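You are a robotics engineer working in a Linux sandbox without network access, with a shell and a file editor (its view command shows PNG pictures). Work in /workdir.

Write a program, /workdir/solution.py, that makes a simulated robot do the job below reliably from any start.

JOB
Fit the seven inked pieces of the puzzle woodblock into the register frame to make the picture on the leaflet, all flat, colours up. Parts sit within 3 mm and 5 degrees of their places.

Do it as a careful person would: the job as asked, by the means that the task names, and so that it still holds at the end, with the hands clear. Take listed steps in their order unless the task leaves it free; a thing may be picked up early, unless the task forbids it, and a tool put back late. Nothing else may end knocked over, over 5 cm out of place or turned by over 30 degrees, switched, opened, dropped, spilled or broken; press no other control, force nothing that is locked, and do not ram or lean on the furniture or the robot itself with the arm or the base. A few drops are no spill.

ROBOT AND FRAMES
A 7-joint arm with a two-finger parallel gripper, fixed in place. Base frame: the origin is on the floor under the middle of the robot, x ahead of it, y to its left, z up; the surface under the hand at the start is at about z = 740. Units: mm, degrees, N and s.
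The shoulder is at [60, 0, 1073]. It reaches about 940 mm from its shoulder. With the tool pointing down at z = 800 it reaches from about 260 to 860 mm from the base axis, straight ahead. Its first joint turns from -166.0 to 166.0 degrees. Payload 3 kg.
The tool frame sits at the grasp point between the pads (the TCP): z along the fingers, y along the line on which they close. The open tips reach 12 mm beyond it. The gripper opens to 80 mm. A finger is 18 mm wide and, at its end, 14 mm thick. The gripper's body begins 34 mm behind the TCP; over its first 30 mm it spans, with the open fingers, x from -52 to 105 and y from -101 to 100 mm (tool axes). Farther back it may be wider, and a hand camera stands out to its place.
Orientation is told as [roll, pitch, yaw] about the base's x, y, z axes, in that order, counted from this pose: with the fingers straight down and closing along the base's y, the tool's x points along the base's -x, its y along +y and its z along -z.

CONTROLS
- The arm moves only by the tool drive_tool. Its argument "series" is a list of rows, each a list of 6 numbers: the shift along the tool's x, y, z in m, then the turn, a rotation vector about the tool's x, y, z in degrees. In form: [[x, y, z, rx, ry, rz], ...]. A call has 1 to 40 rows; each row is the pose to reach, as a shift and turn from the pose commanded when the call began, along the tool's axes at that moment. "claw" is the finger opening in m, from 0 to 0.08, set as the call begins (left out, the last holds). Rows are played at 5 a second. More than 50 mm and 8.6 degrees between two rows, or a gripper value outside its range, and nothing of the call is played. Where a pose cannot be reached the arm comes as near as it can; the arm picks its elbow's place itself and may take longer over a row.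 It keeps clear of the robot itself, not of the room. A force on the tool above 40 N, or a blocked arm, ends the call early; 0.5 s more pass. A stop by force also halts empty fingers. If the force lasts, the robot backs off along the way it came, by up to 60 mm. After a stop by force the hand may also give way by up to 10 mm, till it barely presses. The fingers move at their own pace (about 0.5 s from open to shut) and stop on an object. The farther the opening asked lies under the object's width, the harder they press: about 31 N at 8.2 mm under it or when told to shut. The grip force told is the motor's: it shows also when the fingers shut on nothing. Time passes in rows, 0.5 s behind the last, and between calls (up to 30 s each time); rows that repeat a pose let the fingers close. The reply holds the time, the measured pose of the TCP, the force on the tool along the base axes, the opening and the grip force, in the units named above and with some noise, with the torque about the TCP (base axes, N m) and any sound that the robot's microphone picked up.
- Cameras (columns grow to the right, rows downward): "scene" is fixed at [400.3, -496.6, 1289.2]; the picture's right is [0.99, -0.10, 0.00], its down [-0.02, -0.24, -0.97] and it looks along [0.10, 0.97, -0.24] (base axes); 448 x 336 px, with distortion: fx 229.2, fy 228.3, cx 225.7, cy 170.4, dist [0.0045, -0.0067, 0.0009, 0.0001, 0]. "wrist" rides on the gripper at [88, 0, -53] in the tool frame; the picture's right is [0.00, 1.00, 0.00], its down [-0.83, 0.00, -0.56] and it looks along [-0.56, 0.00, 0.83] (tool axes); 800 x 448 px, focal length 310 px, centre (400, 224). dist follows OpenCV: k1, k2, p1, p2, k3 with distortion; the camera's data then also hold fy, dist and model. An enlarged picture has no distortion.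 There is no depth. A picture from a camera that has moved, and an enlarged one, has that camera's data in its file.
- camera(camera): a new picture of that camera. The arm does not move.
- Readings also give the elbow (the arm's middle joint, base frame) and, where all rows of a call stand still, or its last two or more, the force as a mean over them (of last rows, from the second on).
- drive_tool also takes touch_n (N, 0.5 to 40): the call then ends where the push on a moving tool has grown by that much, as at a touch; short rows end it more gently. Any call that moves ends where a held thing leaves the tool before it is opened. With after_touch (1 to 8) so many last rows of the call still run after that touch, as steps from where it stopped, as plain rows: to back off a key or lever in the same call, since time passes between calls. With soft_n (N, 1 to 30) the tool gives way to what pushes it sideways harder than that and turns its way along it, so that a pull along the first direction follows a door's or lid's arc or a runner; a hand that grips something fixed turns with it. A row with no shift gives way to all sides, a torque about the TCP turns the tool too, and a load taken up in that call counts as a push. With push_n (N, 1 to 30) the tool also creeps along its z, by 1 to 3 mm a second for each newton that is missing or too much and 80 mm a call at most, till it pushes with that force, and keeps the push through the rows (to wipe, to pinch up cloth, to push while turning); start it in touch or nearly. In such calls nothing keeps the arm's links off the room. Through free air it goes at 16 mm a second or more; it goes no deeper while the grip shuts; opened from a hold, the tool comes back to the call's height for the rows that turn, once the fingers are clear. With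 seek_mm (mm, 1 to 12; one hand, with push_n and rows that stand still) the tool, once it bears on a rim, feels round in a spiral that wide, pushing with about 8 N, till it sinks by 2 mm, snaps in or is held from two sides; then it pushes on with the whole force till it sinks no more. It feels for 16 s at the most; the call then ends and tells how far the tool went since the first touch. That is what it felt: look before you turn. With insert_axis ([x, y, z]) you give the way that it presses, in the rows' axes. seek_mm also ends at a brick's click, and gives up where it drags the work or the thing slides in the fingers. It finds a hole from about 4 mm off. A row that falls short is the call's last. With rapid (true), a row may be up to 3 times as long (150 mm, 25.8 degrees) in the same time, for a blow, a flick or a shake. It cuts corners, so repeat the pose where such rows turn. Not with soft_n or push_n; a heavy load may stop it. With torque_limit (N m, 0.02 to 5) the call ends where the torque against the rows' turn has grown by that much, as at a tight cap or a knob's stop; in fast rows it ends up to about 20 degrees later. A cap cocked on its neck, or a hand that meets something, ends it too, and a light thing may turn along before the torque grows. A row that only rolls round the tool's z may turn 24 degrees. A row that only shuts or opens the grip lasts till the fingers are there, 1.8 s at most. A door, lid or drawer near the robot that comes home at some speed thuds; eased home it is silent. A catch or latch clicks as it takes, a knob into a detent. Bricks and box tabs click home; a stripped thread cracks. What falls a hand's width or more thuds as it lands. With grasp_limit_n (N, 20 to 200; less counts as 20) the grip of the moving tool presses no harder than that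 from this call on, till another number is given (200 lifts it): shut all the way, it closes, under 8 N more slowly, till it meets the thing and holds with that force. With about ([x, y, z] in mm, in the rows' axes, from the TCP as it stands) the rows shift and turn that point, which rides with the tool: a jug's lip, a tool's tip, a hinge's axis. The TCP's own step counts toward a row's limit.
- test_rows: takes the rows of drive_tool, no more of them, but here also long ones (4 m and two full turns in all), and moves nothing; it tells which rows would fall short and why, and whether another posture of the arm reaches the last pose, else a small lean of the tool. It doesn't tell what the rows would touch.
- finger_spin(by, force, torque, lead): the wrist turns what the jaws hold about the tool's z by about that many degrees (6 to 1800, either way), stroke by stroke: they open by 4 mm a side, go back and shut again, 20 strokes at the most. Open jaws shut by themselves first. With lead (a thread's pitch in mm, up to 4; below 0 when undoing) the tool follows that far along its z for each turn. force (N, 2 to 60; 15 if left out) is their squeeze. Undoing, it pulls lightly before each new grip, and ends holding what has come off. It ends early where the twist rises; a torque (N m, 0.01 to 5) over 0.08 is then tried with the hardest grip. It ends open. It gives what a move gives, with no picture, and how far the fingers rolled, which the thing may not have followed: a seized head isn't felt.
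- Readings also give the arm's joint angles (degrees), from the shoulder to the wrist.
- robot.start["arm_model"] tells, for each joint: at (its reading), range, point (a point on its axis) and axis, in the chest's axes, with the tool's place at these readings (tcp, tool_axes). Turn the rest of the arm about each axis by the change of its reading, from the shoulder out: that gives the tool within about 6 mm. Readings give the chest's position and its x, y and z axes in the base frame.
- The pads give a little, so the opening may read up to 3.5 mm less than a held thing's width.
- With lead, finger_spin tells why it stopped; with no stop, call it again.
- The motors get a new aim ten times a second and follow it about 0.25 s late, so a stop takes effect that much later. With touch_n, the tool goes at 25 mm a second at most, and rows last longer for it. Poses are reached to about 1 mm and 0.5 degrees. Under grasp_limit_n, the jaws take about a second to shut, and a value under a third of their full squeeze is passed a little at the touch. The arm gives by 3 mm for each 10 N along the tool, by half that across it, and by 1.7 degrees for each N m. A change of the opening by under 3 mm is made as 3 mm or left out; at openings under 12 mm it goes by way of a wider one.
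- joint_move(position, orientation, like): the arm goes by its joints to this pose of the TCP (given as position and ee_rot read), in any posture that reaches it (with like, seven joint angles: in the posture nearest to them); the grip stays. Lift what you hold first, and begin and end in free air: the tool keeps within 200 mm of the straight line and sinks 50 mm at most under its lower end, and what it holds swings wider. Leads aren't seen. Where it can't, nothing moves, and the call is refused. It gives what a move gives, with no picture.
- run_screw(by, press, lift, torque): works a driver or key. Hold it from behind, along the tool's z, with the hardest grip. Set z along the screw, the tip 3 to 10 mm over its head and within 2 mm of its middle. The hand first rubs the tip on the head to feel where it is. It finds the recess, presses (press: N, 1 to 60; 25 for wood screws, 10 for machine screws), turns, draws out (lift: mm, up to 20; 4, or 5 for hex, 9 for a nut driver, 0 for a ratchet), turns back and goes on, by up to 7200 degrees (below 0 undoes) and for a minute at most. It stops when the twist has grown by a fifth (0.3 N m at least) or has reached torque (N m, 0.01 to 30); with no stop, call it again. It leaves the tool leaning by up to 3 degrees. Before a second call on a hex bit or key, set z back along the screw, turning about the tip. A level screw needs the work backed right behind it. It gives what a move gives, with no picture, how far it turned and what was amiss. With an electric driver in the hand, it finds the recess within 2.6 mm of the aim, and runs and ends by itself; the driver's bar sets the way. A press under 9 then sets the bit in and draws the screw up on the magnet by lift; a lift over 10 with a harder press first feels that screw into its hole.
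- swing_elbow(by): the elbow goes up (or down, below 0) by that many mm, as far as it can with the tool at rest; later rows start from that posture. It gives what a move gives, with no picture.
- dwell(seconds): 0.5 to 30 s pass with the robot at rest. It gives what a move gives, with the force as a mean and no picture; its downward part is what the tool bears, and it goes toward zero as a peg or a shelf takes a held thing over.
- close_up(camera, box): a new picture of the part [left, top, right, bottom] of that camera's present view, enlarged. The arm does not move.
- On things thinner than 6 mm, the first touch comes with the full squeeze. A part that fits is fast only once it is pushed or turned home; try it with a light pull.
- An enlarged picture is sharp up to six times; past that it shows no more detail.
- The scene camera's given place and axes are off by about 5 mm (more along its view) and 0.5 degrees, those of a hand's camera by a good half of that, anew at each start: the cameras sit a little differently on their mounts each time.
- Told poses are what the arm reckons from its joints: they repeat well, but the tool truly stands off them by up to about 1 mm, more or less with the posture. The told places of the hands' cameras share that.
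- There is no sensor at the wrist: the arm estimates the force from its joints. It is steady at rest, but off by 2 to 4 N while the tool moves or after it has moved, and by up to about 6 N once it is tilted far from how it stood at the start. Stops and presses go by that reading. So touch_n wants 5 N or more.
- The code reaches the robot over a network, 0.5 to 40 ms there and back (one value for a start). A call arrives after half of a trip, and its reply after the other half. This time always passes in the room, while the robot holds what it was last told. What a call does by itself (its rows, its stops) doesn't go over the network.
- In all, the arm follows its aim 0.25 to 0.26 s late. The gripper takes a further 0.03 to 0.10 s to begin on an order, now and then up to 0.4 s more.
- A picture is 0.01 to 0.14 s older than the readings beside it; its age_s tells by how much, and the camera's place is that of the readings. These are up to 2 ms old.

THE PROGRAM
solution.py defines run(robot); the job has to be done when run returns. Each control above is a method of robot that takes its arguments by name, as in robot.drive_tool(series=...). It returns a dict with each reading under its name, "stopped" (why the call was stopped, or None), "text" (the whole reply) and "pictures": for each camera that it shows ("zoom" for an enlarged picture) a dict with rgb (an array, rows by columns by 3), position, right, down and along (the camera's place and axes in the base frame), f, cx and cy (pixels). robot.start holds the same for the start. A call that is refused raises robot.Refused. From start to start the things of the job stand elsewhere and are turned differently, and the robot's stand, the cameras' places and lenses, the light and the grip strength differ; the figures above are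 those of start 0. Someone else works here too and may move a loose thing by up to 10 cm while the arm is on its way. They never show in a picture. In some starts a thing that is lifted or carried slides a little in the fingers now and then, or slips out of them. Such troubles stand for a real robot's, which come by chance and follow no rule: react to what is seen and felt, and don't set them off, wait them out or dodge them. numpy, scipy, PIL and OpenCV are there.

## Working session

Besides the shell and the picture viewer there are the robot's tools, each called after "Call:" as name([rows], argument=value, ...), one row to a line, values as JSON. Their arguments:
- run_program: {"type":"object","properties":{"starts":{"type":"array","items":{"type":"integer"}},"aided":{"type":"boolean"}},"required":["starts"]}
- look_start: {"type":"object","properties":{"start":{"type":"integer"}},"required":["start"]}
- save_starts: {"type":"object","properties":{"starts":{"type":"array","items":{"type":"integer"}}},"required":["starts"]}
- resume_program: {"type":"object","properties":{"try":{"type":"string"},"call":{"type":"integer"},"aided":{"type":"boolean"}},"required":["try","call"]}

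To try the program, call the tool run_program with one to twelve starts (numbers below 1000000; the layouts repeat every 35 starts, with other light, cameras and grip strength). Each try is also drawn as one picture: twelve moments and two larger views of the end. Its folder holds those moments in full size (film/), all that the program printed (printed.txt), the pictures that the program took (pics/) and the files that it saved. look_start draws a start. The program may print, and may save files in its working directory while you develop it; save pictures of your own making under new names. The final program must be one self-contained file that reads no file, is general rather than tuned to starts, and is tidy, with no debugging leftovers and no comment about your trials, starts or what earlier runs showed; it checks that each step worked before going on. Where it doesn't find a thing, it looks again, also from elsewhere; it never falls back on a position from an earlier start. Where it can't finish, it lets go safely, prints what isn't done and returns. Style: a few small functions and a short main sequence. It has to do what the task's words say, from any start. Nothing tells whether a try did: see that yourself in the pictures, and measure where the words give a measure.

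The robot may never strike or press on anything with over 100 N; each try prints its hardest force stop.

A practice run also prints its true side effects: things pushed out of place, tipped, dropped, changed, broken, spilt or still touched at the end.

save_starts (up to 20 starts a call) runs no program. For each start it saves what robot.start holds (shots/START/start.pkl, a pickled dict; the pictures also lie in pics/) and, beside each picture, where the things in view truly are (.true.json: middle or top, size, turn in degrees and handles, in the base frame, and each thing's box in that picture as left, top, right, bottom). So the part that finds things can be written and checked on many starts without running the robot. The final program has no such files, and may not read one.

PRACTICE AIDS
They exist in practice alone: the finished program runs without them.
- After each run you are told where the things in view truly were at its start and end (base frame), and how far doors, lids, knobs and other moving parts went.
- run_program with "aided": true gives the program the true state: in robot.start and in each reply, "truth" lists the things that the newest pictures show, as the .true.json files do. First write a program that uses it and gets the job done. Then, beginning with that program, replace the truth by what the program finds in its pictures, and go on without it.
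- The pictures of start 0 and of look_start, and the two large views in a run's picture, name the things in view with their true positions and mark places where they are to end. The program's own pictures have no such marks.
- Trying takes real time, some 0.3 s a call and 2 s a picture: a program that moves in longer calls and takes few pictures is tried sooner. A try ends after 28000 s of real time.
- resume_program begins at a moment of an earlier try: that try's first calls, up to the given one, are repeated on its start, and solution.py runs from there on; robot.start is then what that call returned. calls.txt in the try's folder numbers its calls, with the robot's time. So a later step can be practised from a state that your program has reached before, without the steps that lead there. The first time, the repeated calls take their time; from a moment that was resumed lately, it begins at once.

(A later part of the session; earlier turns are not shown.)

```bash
                        log("  dragged", arm.reply["position"], arm.reply["ft_force"], arm.reply["elbow"])
                        piece.pose = pose_at(*shift) @ piece.pose
                        arm.move(raised(arm.aim, 45))
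                    return True
        return False

    # ---- setting in

    def holding(self, width):
        return abs(self.arm.reply["grip_width"] - width + 1) < 5

    def measure_hold(self, piece, hold):
        """The hand's pose in the axes of the piece that it holds, as the camera sees it, or None."""
        guess = self.arm.pose() @ np.linalg.inv(hold)
        view = self.arm.look(apply(guess, piece.outline))
        pose = fit(view, piece, guess, FREE, (6, 3, 1.5, 0.7, 0.3))
        return None if pose is None else np.linalg.inv(pose) @ view.hand

    def entry_shift(self, piece, hold):
        """Look at the neighbours; the shift off its place at which a piece passes them best."""
        view = self.arm.look()
        held = view.hand @ np.linalg.inv(hold)
        view.hide(np.vstack([apply(held @ pose_at(z=z), piece.outline * 1.04) for z in (0, -THICK)]))
        for other in self.pieces:
            if other is not piece and self.seated(other):
                pose = fit(view, other, other.pose, np.array([0.7, 0.7, 0.2, 0.5, 0.1, 0.1]), (1.5, 0.7, 0.3))
                other.pose = other.pose if pose is None else pose
        shifts = grid((0, 0), 2.4, 0.2).reshape(-1, 2)
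        gaps = self.gap(piece, apply(self.place_of(piece), piece.edge[::2] + shifts[:, None]), SEATED - 3)
        best = np.argmax(np.minimum(gaps, 2) - 0.1 * np.linalg.norm(shifts, axis=1))
        log("  entry", shifts[best], gaps[best])
        return shifts[best], gaps[best]

    def drop_height(self, piece, hold, width):
        """How far over the pocket's floor a piece is when the fingers are just clear of all else."""
        fingers = apply(self.place_of(piece) @ hold, np.vstack([finger_tips(width), finger_tips(width + 7)]))
        under = SEATED if self.gap(piece, fingers, SEATED - 3) < 1 else RAIL
        return max(under + 1.2 - fingers[:, 2].min(), 0.5)

    def lower(self, goal):
        """Go down gently; False if something is in the way."""
        free = self.arm.move(goal, step=1.2, touch_n=9) and self.arm.error()[2] < 1.0
        log("   lower", free, self.arm.error(), self.arm.reply["ft_force"], self.arm.reply["position"])
        return free

    def insert(self, piece, hold, width):
        """Set a held piece into its place and let go; False if it is still held or was lost."""
        arm = self.arm

        def aim(shift, up):
            return aim_of(self.place_of(piece, *shift, up) @ hold)

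        load = apply(np.linalg.inv(hold) @ pose_at(z=-THICK), piece.outline)
        self.travel(aim((0, 0), THICK + 12), load)
        for _ in range(4):
            if not self.holding(width):
                return False
            arm.move(aim((0, 0), THICK + 7))
            hold = self.measure_hold(piece, hold)
            if hold is None or tilt(hold) > 12 or self.drop_height(piece, hold, width) > 13:
                return False
            log("  hold", numbers_of(hold))
            shift, gap = self.entry_shift(piece, hold)
            drop = self.drop_height(piece, hold, width)
            arm.settle(aim(shift, THICK + 3), 0.3)
            if self.lower(aim(shift, THICK - 5)):
                shift = shift if gap < 1.2 else (0, 0)
                arm.move(aim(shift, THICK - 8), step=1.2)
                self.lower(aim(shift, drop))
                arm.grip(width + 6)
                piece.pose = self.place_of(piece)
                return arm.move(raised(arm.aim, 40), step=15)
            arm.move(aim(shift, THICK + 7))
        return False

    def put_back(self, piece, hold, width, opening):
        """Set a piece down where it was taken from, if it is still held."""
        arm = self.arm
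        if self.holding(width):
            take = aim_of(piece.pose @ hold)
            self.travel(raised(take, 30))
            arm.move(take, step=3, touch_n=6)
        else:
            piece.pose = arm.pose() @ np.linalg.inv(hold)
        arm.grip(opening)
        arm.move(raised(arm.aim, 40))

    def fit_in(self, piece):
        """Work on one piece until it is seen in its place."""
        for _ in range(7):
            if not self.locate(piece):
                return
            log("LOCATED", piece.name, numbers_of(piece.pose), "offset", self.offset(piece), "t", self.arm.reply["time_s"], self.arm.reply["elbow"])
            if self.seated(piece):
                return
            options = self.grip_options(piece, piece.pose)
            if not options:
                if not self.drag(piece):
                    return
                continue
            cost, grip, hold, width, opening = options[0]
            log("  grip", cost, grip)
            if not self.pick(piece, hold, width, opening):
                piece.failed_grips.append(grip)
            elif not self.insert(piece, hold, width):
                self.put_back(piece, hold, width, opening)


def run(robot):
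    job = Job(robot)
    job.prepare()
    for piece in job.pieces:
        job.fit_in(piece)
    job.inspect(job.pieces[1])
    for piece in job.pieces:
        log("END", piece.name, job.seated(piece), job.offset(piece))
E
cat > dev/test_survey.py <<'E'
import sys,glob,pickle,time; sys.path.insert(0,'/workdir')
import numpy as np, solution as S
S.log=lambda *a:None
for f in sorted(glob.glob('/workdir/runs/*/survey.pkl')):
    d=pickle.load(open(f,'rb')); views=[]; T={}
    for p,tr in d:
        told=np.eye(4); told[:3]=np.column_stack([p[k] for k in ("right","down","along","position")])
        views.append(S.View(p,told@np.linalg.inv(S.CAMERA),80,np.eye(4)))
        for t in tr: T[t['name'].split()[0]]=t
    t0=time.time()
    cells=S.grid((450,0),900,4); L=S.top_views(views,cells,756); sc=S.likeness(L,S.WOOD)-S.likeness(L,S.GREY)
    c,x,y,yaw=S.match(sc,cells,S.rectangle(*S.PLATE),16,range(0,180,3))
    sc[np.linalg.norm(cells-(x,y),axis=-1)<150]=0; c2=S.match(sc,cells,S.rectangle(*S.PLATE),16,range(0,180,3))[0]
    out=[]; S.log=lambda *a:out.append(a)
    fr=[S.pose_at(x,y,761,yaw+k) for k in (0,180)]; lf=[S.find_leaflet(views,q) for q in fr]; k=int(out[1][1]>out[0][1])
    print(f.split('/')[3],'frame %.2f (next %.2f)'%(c,c2),x,y,yaw,'leaflet %.2f (other %.2f)'%(out[k][1],out[1-k][1]),np.round(out[k][2:],1),None if lf[k] is None else np.round(S.apply(lf[k],[0,96.5])),T.get('leaflet',{}).get('centre'))
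    class J: pass
    j=J(); j.arm=J(); j.arm.mount=np.eye(4); j.leaflet=lf[k]; j.frame=fr[k]; P=[S.Piece(n) for n in S.PUZZLE]; out.clear()
    if lf[k] is None: continue
    S.Job.spot_pieces(j,views,P); s=''
    for p,o in zip(P,out):
        t=T[p.name]
        if p.pose is None: s+=f' {p.name} NONE {o[3]:.2f}'; continue
        c=S.apply(p.pose,(p.outline.min(0)+p.outline.max(0))/2)
        s+=f" {p.name} {o[3]:.2f} {np.hypot(*(c[:2]-t['centre'][:2])):.0f}mm {S.wrap(o[6]-t['yaw']):.0f}d"
    print('    ',s,'%.0fs'%(time.time()-t0))
E
python3 dev/test_survey.py
```

```text
008_start31 frame 1.04 (next 0.45) 690.0 156.0 90 leaflet 1.00 (other 0.63) [-12.5 202.5   3. ] [391. 138. 740.] [389.0, 141.0, 873.0]
      sea 0.72 4mm 0d hull 0.76 1mm -1d sail 0.53 3mm -2d headland 0.70 2mm 3d sky 0.70 1mm 0d sun 0.70 3mm 36d cloud 0.69 2mm 2d 10s
009_start0 frame 1.14 (next 0.52) 470.0 488.0 141 leaflet 0.90 (other 0.70) [-82.5 210.    0. ] [599. 778. 740.] None
      sea 0.52 6mm -3d hull 0.70 6mm 3d sail 0.75 6mm -2d headland 0.69 6mm 0d sky 0.49 6mm 0d sun 0.67 5mm 29d cloud 0.65 5mm -2d 9s
009_start1 frame 1.08 (next 0.52) 614.0 420.0 129 leaflet 0.72 (other 0.67) [157.5 362.5   0. ] [158. 254. 740.] None
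      sea 0.55 4mm 0d hull 0.75 3mm 0d sail 0.70 3mm 1d headland 0.70 2mm 1d sky 0.74 2mm -3d sun 0.75 4mm 7d cloud 0.64 2mm -1d 9s
009_start10 frame 1.06 (next 0.64) 498.0 444.0 132 leaflet 0.77 (other 0.51) [ 70.  162.5  -1.5] [739. 563. 740.] None
      sea 0.61 6mm 0d hull 0.69 7mm 1d sail 0.70 9mm -3d headland 0.71 7mm -1d sky 0.74 6mm -2d sun 0.72 5mm 4d cloud 0.70 8mm 1d 9s
009_start13 frame 1.00 (next 0.40) 646.0 12.0 87 leaflet 0.82 (other 0.38) [ 70.  222.5   0. ] [961. -75. 740.] None
      sea 0.65 7mm -2d hull 0.69 5mm 2d sail 0.78 5mm 0d headland 0.69 6mm 0d sky 0.76 8mm 0d sun 0.74 5mm 4d cloud 0.73 10mm -2d 9s
009_start16 frame 1.08 (next 0.53) 510.0 440.0 132 leaflet 0.94 (other 0.54) [  0.  230.    1.5] [751. 660. 740.] None
      sea 0.62 5mm 1d hull 0.69 4mm 2d sail 0.86 3mm 0d headland 0.71 5mm -3d sky 0.75 5mm -1d sun 0.75 4mm 0d cloud 0.77 7mm 0d 10s
009_start2 frame 1.08 (next 0.49) 598.0 216.0 96 leaflet 0.80 (other 0.51) [  0.  227.5  -1.5] [920. 247. 740.] None
      sea 0.58 3mm 0d hull 0.62 1mm -1d sail 0.46 2mm 2d headland 0.68 4mm 1d sky 0.64 5mm 1d sun 0.73 5mm -2d cloud 0.54 24mm -157d 10s
009_start24 frame 1.00 (next 0.52) 538.0 436.0 132 leaflet 0.68 (other 0.57) [157.5 365.   -1.5] [ 88. 246. 740.] None
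      sea 0.54 9mm -1d hull 0.70 9mm -2d sail 0.73 10mm 0d headland 0.69 12mm 0d sky 0.69 13mm -1d sun 0.75 6mm -29d cloud 0.63 9mm -3d 10s
009_start28 frame 1.12 (next 0.61) 418.0 -480.0 51 leaflet 0.97 (other 0.49) [-32.5 175.    4.5] [ 654. -620.  740.] None
      sea NONE 0.19 hull 0.66 3mm 2d sail 0.77 5mm 0d headland 0.61 5mm 2d sky 0.69 6mm 3d sun 0.68 7mm 24d cloud 0.63 2mm 1d 9s
009_start5 frame 1.03 (next 0.55) 370.0 -628.0 39 leaflet 0.67 (other 0.62) [157.5 370.    0. ] [ 199. -166.  740.] None
      sea 0.57 5mm -3d hull 0.59 4mm 3d sail 0.72 7mm 3d headland 0.58 6mm 1d sky 0.66 7mm -4d sun 0.67 8mm -5d cloud 0.62 5mm 0d 9s
009_start6 frame 1.09 (next 0.45) 586.0 100.0 90 leaflet 0.70 (other 0.40) [  0.  232.5  -1.5] [915.  97. 740.] None
      sea 0.62 4mm -2d hull 0.67 5mm 1d sail 0.65 5mm -3d headland 0.63 5mm -2d sky 0.73 5mm -4d sun 0.69 4mm -3d cloud 0.59 7mm -1d 9s
009_start9 frame 1.20 (next 0.46) 622.0 -104.0 90 leaflet 0.76 (other 0.44) [ 82.5 230.    0. ] [ 948. -187.  740.] None
      sea 0.63 4mm -1d hull 0.62 4mm 1d sail 0.61 6mm -3d headland 0.61 4mm -3d sky 0.74 6mm 1d sun 0.71 4mm -25d cloud 0.69 5mm -1d 9s
```

```bash
cd /workdir && wc -l solution.py && sed -n 1,330p solution.py
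```

```text
859 solution.py
"""Fit the seven pieces of the puzzle woodblock into the register frame.

Lengths are in mm and angles in degrees. A pose is a 4 x 4 matrix in the base frame.
The frame's axes: x to the picture's right, y away from the FOOT rail, origin on the rails' top.
A piece's axes are parallel to these when it is in its place; its origin is amid its inked face.
The hand's axes: origin at the TCP, z up the fingers, y along their closing line, camera at -x.
An aim is a pose of the hand as [x, y, z, yaw, pitch, roll].
"""
from itertools import product

import cv2
import numpy as np
from scipy.optimize import least_squares
from scipy.spatial.transform import Rotation

TABLE, FLOOR, RAIL = 740.0, 749.0, 761.0
THICK = 23.3
LYING, SEATED = TABLE + THICK, FLOOR + THICK     # height of the inked face
TIP, BITE = 12.0, 7.0                            # fingertips below the TCP and below the inked face
CARRY = 816.0                                    # TCP height that takes a piece over all others
SHOULDER = np.array([60.0, 0.0, 1073.0])
HAND_TO_TOOL = np.diag([-1.0, 1.0, -1.0])
CAMERA = np.array([[0, 0.826, 0.563, -88], [1, 0, 0, 0], [0, 0.563, -0.826, 53], [0, 0, 0, 1]])

POCKET, RAILS, PLATE = (84.8, 62.4), (106.3, 84.3), (120.5, 85.3)    # half sizes
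TICKS = np.array([(-84.6, -74.4), (84.6, -74.4), (84.6, 74.4), (-84.6, 74.4)])

# Colours are Lab, in a picture scaled so that the table is mid grey.
GREY, WOOD, PAPER = (53, 0, 0), (54, 11, 25), (76, 2, 2)

# In the leaflet's order: ink, outline in the frame, grips as x, y, closing direction, width.
PUZZLE = {
    "sea": ((31, 15, -35),
            "-84.5,-60.8 -83.4,-62 83.4,-62 84.5,-60.8 84.5,-26.8 77.7,-24.4 70.8,-22.3 63.4,-21.8 "
            "56.7,-23.2 42.9,-27.5 35.2,-28.2 28.2,-26.7 14.6,-22.4 6,-21.8 4.1,-25.3 -4,-36.2 "
            "-51.5,-36.1 -60.8,-24.7 -70.9,-27.7 -77.3,-28.2 -84.5,-27.2",
            "8,-41.9,90,40.2 -17,-49.1,90,25.9 35.3,-44.6,90,34.9 -36,-49.1,90,25.9"),
    "hull": ((39, 36, 20),
             "-63.3,-12.9 -58.8,-25.5 -51,-35.3 -4.5,-35.5 3.7,-24.2 8,-13.2 6.9,-11.6 -62.3,-11.6",
             "-27.8,-23.5,90,23.8 -15,-23.5,90,23.8 -41,-23.5,90,23.8"),
    "sail": ((78, 1, 8),
             "-54.5,-10.7 -2.8,-10.8 -1.6,-9.5 -11.5,61.2 -12.5,62 -20.4,62 -33.5,44.9 -40.3,34.6 "
             "-45.2,25.4 -49.1,16.2 -52.1,6.9 -55.6,-9.4",
             "-29.5,-2.5,8,53.4 -18,25.6,90,72.8"),
    "headland": ((40, -18, 13),
                 "7.4,-20.9 14.6,-21.4 28.5,-25.9 35.4,-27.3 42.7,-26.7 56.6,-22.3 63.3,-20.9 "
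                 "71,-21.4 83.2,-25.2 84.5,-24.1 84.5,15.7 83.1,16.8 66.2,7.6 56.1,4.2 37.1,2.2 "
                 "28.8,0.6 19.4,-3.8 9.6,-11.5 6.5,-19.5",
                 "43,-11.9,96,29.5 72,-9.3,114,37.6"),
    "sky": ((57, 29, 3),
            "-0.7,-10 0.4,-10.8 9.1,-10.8 18.6,-3.3 29.4,1.8 29.5,3.4 26.2,6.8 23.3,12.7 22.2,19.6 "
            "23.2,26.2 26.4,32.4 31.2,37.2 37.4,40.3 44.1,41.3 50.7,40.3 56.7,37.3 61.7,32.5 "
            "64.9,26.3 65.9,19.6 65,13.1 63.3,9.3 65,8 84.5,18.7 84.5,61 83.5,62 -9.6,62 -10.6,60.8",
            "44.1,50.6,90,22.9 5,25.6,90,72.8 63,35,90,54"),
    "sun": ((65, 1, 55),
            "27.2,6.9 32.1,2.2 37.8,3.3 47.3,4 56.4,5.2 60.9,6.8 64.1,13.1 65.1,19.2 64.1,25.7 "
            "60.9,32 56.2,36.6 50.3,39.5 44.3,40.5 37.8,39.5 31.9,36.5 26.9,31.6 24.1,25.8 23,19.1 "
            "24,13.2",
            "43.8,22,97,36.6 44,19.5,9,41.6 44,19.5,-27,41.6 44,19.5,45,41.6"),
    "cloud": ((38, 22, -25),
              "-84.5,-25.7 -78.1,-27.1 -71,-26.7 -61.6,-23.8 -60.9,-22.5 -64.9,-10.7 -56.7,-10.5 "
              "-52.8,7.4 -49.7,16.8 -46.1,25.3 -39.7,37.2 -22.8,60.8 -23.7,62 -83.3,62 -84.5,60.5",
              "-63.2,46.3,-30,51 -69.2,-1,0,30.6"),
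}

FLAT = np.array([20, 20, 0.5, 20, 0.2, 0.2])     # how far a fit may stray: x, y, z, yaw, pitch, roll
FREE = np.array([20, 20, 20, 20, 20, 20])


def log(*things):
    print(*[np.round(t, 2).tolist() if isinstance(t, (np.ndarray, float)) else t for t in things])


class Trouble(Exception):
    """The job can't go on."""


# ---------------------------------------------------------------- geometry

def pose_at(x=0.0, y=0.0, z=0.0, yaw=0.0, pitch=0.0, roll=0.0):
    pose = np.eye(4)
    pose[:3, :3] = Rotation.from_euler("ZYX", [yaw, pitch, roll], degrees=True).as_matrix()
    pose[:3, 3] = x, y, z
    return pose


def numbers_of(pose):
    return np.r_[pose[:3, 3], Rotation.from_matrix(pose[:3, :3]).as_euler("ZYX", degrees=True)]


def apply(pose, points):
    """Points of two or three coordinates, carried by a pose."""
    points = np.asarray(points, float)
    return points @ pose[:3, :points.shape[-1]].T + pose[:3, 3]


def wrap(angle):
    return (angle + 180) % 360 - 180


def bearing(point):
    return np.degrees(np.arctan2(point[1] - SHOULDER[1], point[0] - SHOULDER[0]))


def heading(angle):
    return np.array([np.cos(np.radians(angle)), np.sin(np.radians(angle))])


def aim_of(pose):
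    """The aim for a pose of the hand, its yaw counted within the wrist's travel."""
    aim = numbers_of(pose)
    middle = bearing(aim) + 45
    aim[3] = middle + wrap(aim[3] - middle)
    return aim


def raised(aim, by):
    return aim + [0, 0, by, 0, 0, 0]


def tilt(pose):
    return np.degrees(np.arccos(min(pose[2, 2], 1.0)))


def rectangle(half_x, half_y):
    return np.array([(-1, -1), (1, -1), (1, 1), (-1, 1)]) * [half_x, half_y]


def grid(centre, half, cell):
    steps = np.arange(-round(half / cell), round(half / cell) + 1) * cell
    return np.stack(np.meshgrid(steps + centre[0], steps + centre[1]), -1).astype(float)


def along_edges(polygon, spacing):
    """Points round an anticlockwise polygon, and the outward normals there."""
    points, normals = [], []
    for start, edge in zip(polygon, np.roll(polygon, -1, 0) - polygon):
        length = np.linalg.norm(edge)
        count = int(np.ceil(length / spacing))
        points += [start + edge * (i + 0.5) / count for i in range(count)]
        normals += [edge[::-1] * [1, -1] / length] * count
    return np.array(points), np.array(normals)


def distance(points, polygon):
    """How far points lie outside a polygon, seen from above; negative inside."""
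    polygon = polygon[:, :2]
    edges = np.roll(polygon, -1, 0) - polygon
    offsets = points[..., None, :2] - polygon
    share = np.clip((offsets * edges).sum(-1) / (edges ** 2).sum(-1), 0, 1)
    nearest = np.linalg.norm(offsets - share[..., None] * edges, axis=-1).min(-1)
    level = (offsets[..., 1] < 0) != (offsets[..., 1] < edges[:, 1])
    left = (edges[:, 0] * offsets[..., 1] - edges[:, 1] * offsets[..., 0]) * edges[:, 1] > 0
    return np.where((level & left).sum(-1) % 2, -nearest, nearest)


def finger_tips(opening):
    """Points round the ends of both fingers, in the hand's axes."""
    end = along_edges(rectangle(9, 7.5), 3)[0]
    return np.array([(x, side * (opening / 2 + 7.5 + y), -TIP) for side in (-1, 1) for x, y in end])


class Piece:
    """The shape of a piece about its own middle, and where it was last seen."""

    def __init__(self, name):
        self.name = name
        self.ink, outline, grips = PUZZLE[name]
        outline, self.grips = (np.array([item.split(",") for item in text.split()], float)
                               for text in (outline, grips))
        inner = grid((0, 0), 85, 2).reshape(-1, 2)
        depth = -distance(inner, outline)
        self.home = inner[depth > 0].mean(0)
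        self.outline = outline - self.home
        self.grips[:, :2] -= self.home
        self.face = inner[depth > 3] - self.home
        self.core = inner[depth > 9] - self.home
        self.edge, self.normals = along_edges(self.outline, 1.0)
        self.pose = None
        self.failed_grips = []

    def rim(self):
        return apply(self.pose, self.outline)


# ---------------------------------------------------------------- seeing

class View:
    """A picture of the wrist camera, with what the fingers hide blanked out."""

    def __init__(self, picture, hand, opening, mount):
        self.told = np.eye(4)
        self.told[:3] = np.column_stack([picture[k] for k in ("right", "down", "along", "position")])
        self.told[:3, :3] = Rotation.from_matrix(self.told[:3, :3]).as_matrix()
        self.focal = picture["f"]
        self.centre = np.array([picture["cx"], picture["cy"]]) - 0.5
        self.mount = mount
        self.hand = hand
        self.rgb = np.array(picture["rgb"], np.float32)
        for side in (-1, 1):
            for sections in (((-13, 10, 16), (9, 11, 19)), ((9, 11, 19), (36, 13, 30))):
                self.hide(apply(hand, [(x, side * (opening / 2 + y), z) for z, half, thick in sections
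                                       for x in (-half, half) for y in (-2, thick)]))

    def project(self, points):
        seen = apply(np.linalg.inv(self.told @ self.mount), points)
        return self.centre + self.focal * seen[..., :2] / np.maximum(seen[..., 2:], 1)

    def hide(self, corners):
        hull = cv2.convexHull(np.round(self.project(corners)).astype(np.int32))
        self.rgb[cv2.fillConvexPoly(np.zeros(self.rgb.shape[:2], np.uint8), hull, 1) > 0] = np.nan

    def sample(self, pixels):
        pixels = np.clip(pixels, -9, 9999).astype(np.float32)
        return cv2.remap(self.rgb, pixels, None, cv2.INTER_LINEAR, borderValue=(np.nan,) * 3)

    def colours(self, pose, cells):
        """The colours of a grid of points in the xy plane of a pose."""
        return self.sample(self.project(apply(pose, cells)))


def top_views(views, cells, height):
    """The pictures laid out on a level plane, in Lab with the table as mid grey."""
    layers = []
    for view in views:
        rgb = view.colours(pose_at(z=height), cells)
        greys = rgb[np.ptp(rgb, axis=-1) < 0.27 * rgb.max(-1)]
        if len(greys) > 200:
            scaled = np.nan_to_num(rgb) * 0.5 / np.percentile(greys, 45, axis=0)
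            lab = cv2.cvtColor(np.clip(scaled, 0, 1).astype(np.float32), cv2.COLOR_RGB2Lab)
            layers.append(np.where(np.isnan(rgb), np.nan, lab))
    return np.array(layers).reshape(-1, *cells.shape[:2], 3)


def likeness(layers, colour):
    """From 0 to 1, how much each cell has this colour in the pictures that show it."""
    hue_span = 7 + 0.25 * np.hypot(*colour[1:])
    alike = 1 / (1 + (((layers - colour) / [15, hue_span, hue_span]) ** 2).sum(-1) ** 2)
    return np.nansum(alike, 0) / np.maximum(np.isfinite(alike).sum(0), 1)


def match(scores, cells, inside, around, yaws):
    """Where and at what yaw the scores are highest in one polygon against its surroundings.

    around is the margin that counts as surroundings, or a polygon. Gives contrast, x, y, yaw.
    """
    cell = cells[0, 1, 0] - cells[0, 0, 0]
    patch = grid((0, 0), np.linalg.norm(inside, axis=1).max() + 16, cell)
    depth = -distance(patch, inside)
    within = np.clip(0.5 + depth / cell, 0, 1)
    ring = (1 - within) * (depth > -around if np.isscalar(around) else distance(patch, around) < 0)
    kernel = (within / within.sum() - ring / ring.sum()).astype(np.float32)
    found = []
    for yaw in yaws:
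        turn = cv2.getRotationMatrix2D((len(patch) // 2,) * 2, -float(yaw), 1)
        contrast = cv2.filter2D(scores.astype(np.float32), -1, cv2.warpAffine(kernel, turn, kernel.shape),
                                borderType=cv2.BORDER_CONSTANT)
        best = np.unravel_index(contrast.argmax(), contrast.shape)
        found.append((contrast[best], *cells[best], yaw))
    return max(found)


def trace_ink(view, piece, pose, reach):
    """Look across a piece's expected edge for the end of its ink.

    Gives the pixels where it ends, the directions looked in, and which points were in sight and found.
    """
    pixels = view.project(apply(pose, piece.edge))
    tangents = view.project(apply(pose, piece.edge + piece.normals[:, ::-1] * [-1, 1])) - pixels
    scale = np.linalg.norm(tangents, axis=1)
    across = tangents[:, ::-1] * [-1, 1] / scale[:, None]
    count = int(2 * reach * np.median(scale)) + 6
    steps = np.arange(-count, count + 1) / 2
    lines = view.sample(pixels[:, None] + across[:, None] * steps[:, None])
    face = view.colours(pose, piece.face[None])[0]
    in_sight = np.isfinite(lines).all((1, 2)) & np.isfinite(face).any()
    if not in_sight.any():
        return pixels, across, in_sight, in_sight
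    change = np.nan_to_num(lines - np.nanmedian(face, 0))
    unlike = np.linalg.norm(change - 0.5 * change.mean(-1, keepdims=True), axis=-1)
    beyond = np.minimum.accumulate(unlike[:, ::-1], 1)[:, ::-1]
    contrast = (beyond[:, 6:] - unlike[:, :-6]) / (beyond[:, 6:] + unlike[:, :-6] + 25)
    rough = steps[contrast.argmax(1) + 3]
    middles = (steps[1:] + steps[:-1]) / 2
    for _ in range(2):
        rise = np.diff(unlike).clip(1e-3) ** 2 * (abs(middles - rough[:, None]) < 2)
        rough = (rise * middles).sum(1) / rise.sum(1)
    return pixels + across * rough[:, None], across, in_sight, in_sight & (contrast.max(1) > 0.2)


def fit(view, piece, guess, slack, reaches=(5, 2, 0.7, 0.3)):
    """The pose near a guess at which a piece's outline lies on its ink, or None if there is none."""
    shift = np.zeros(6)
    for reach in reaches:
        pixels, across, in_sight, found = trace_ink(view, piece, guess @ pose_at(*shift), reach)
        if found.mean() < 0.25:
            return None
        per_mm = view.focal / np.linalg.norm(guess[:3, 3] - view.told[:3, 3])
        noise = max(0.4, per_mm * max(0.1, reach / 4))

        def misses(shift):
            expected = view.project(apply(guess @ pose_at(*shift), piece.edge[found]))
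            return ((expected - pixels[found]) * across[found]).sum(1) / noise

        def costs(shift):
            miss = misses(shift)
            return np.r_[np.sign(miss) * np.sqrt(np.log1p(miss ** 2) * 40 / len(miss)), shift / slack]

        shift = least_squares(costs, shift, max_nfev=25).x
    share = (abs(misses(shift)) < 2.5).sum() / in_sight.sum()
    log("   fit", piece.name, "sight", in_sight.mean(), "share", share, "rms", float(np.median(abs(misses(shift)))), "shift", shift)
    return guess @ pose_at(*shift) if share > 0.7 else None


def fit_resting(view, piece, guess):
    """Like fit, for a piece at rest: flat on the table or in the pocket, if it may be."""
    pose = fit(view, piece, guess, FREE)
    if pose is not None and tilt(pose) < 4:
        for height in (LYING, SEATED):
            if abs(pose[2, 3] - height) < 3.5:
                x, y, _, yaw = numbers_of(pose)[:4]
                flat = fit(view, piece, pose_at(x, y, height, yaw), FLAT, (2, 0.7, 0.3))
                return pose if flat is None else flat
    return pose


def search(views, piece, cells, height):
    """A rough pose of a piece somewhere on a level grid, or None."""
    scores = likeness(top_views(views, cells, height), piece.ink)
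    contrast, x, y, yaw = match(scores, cells, piece.outline, 7, range(0, 360, 6))
```

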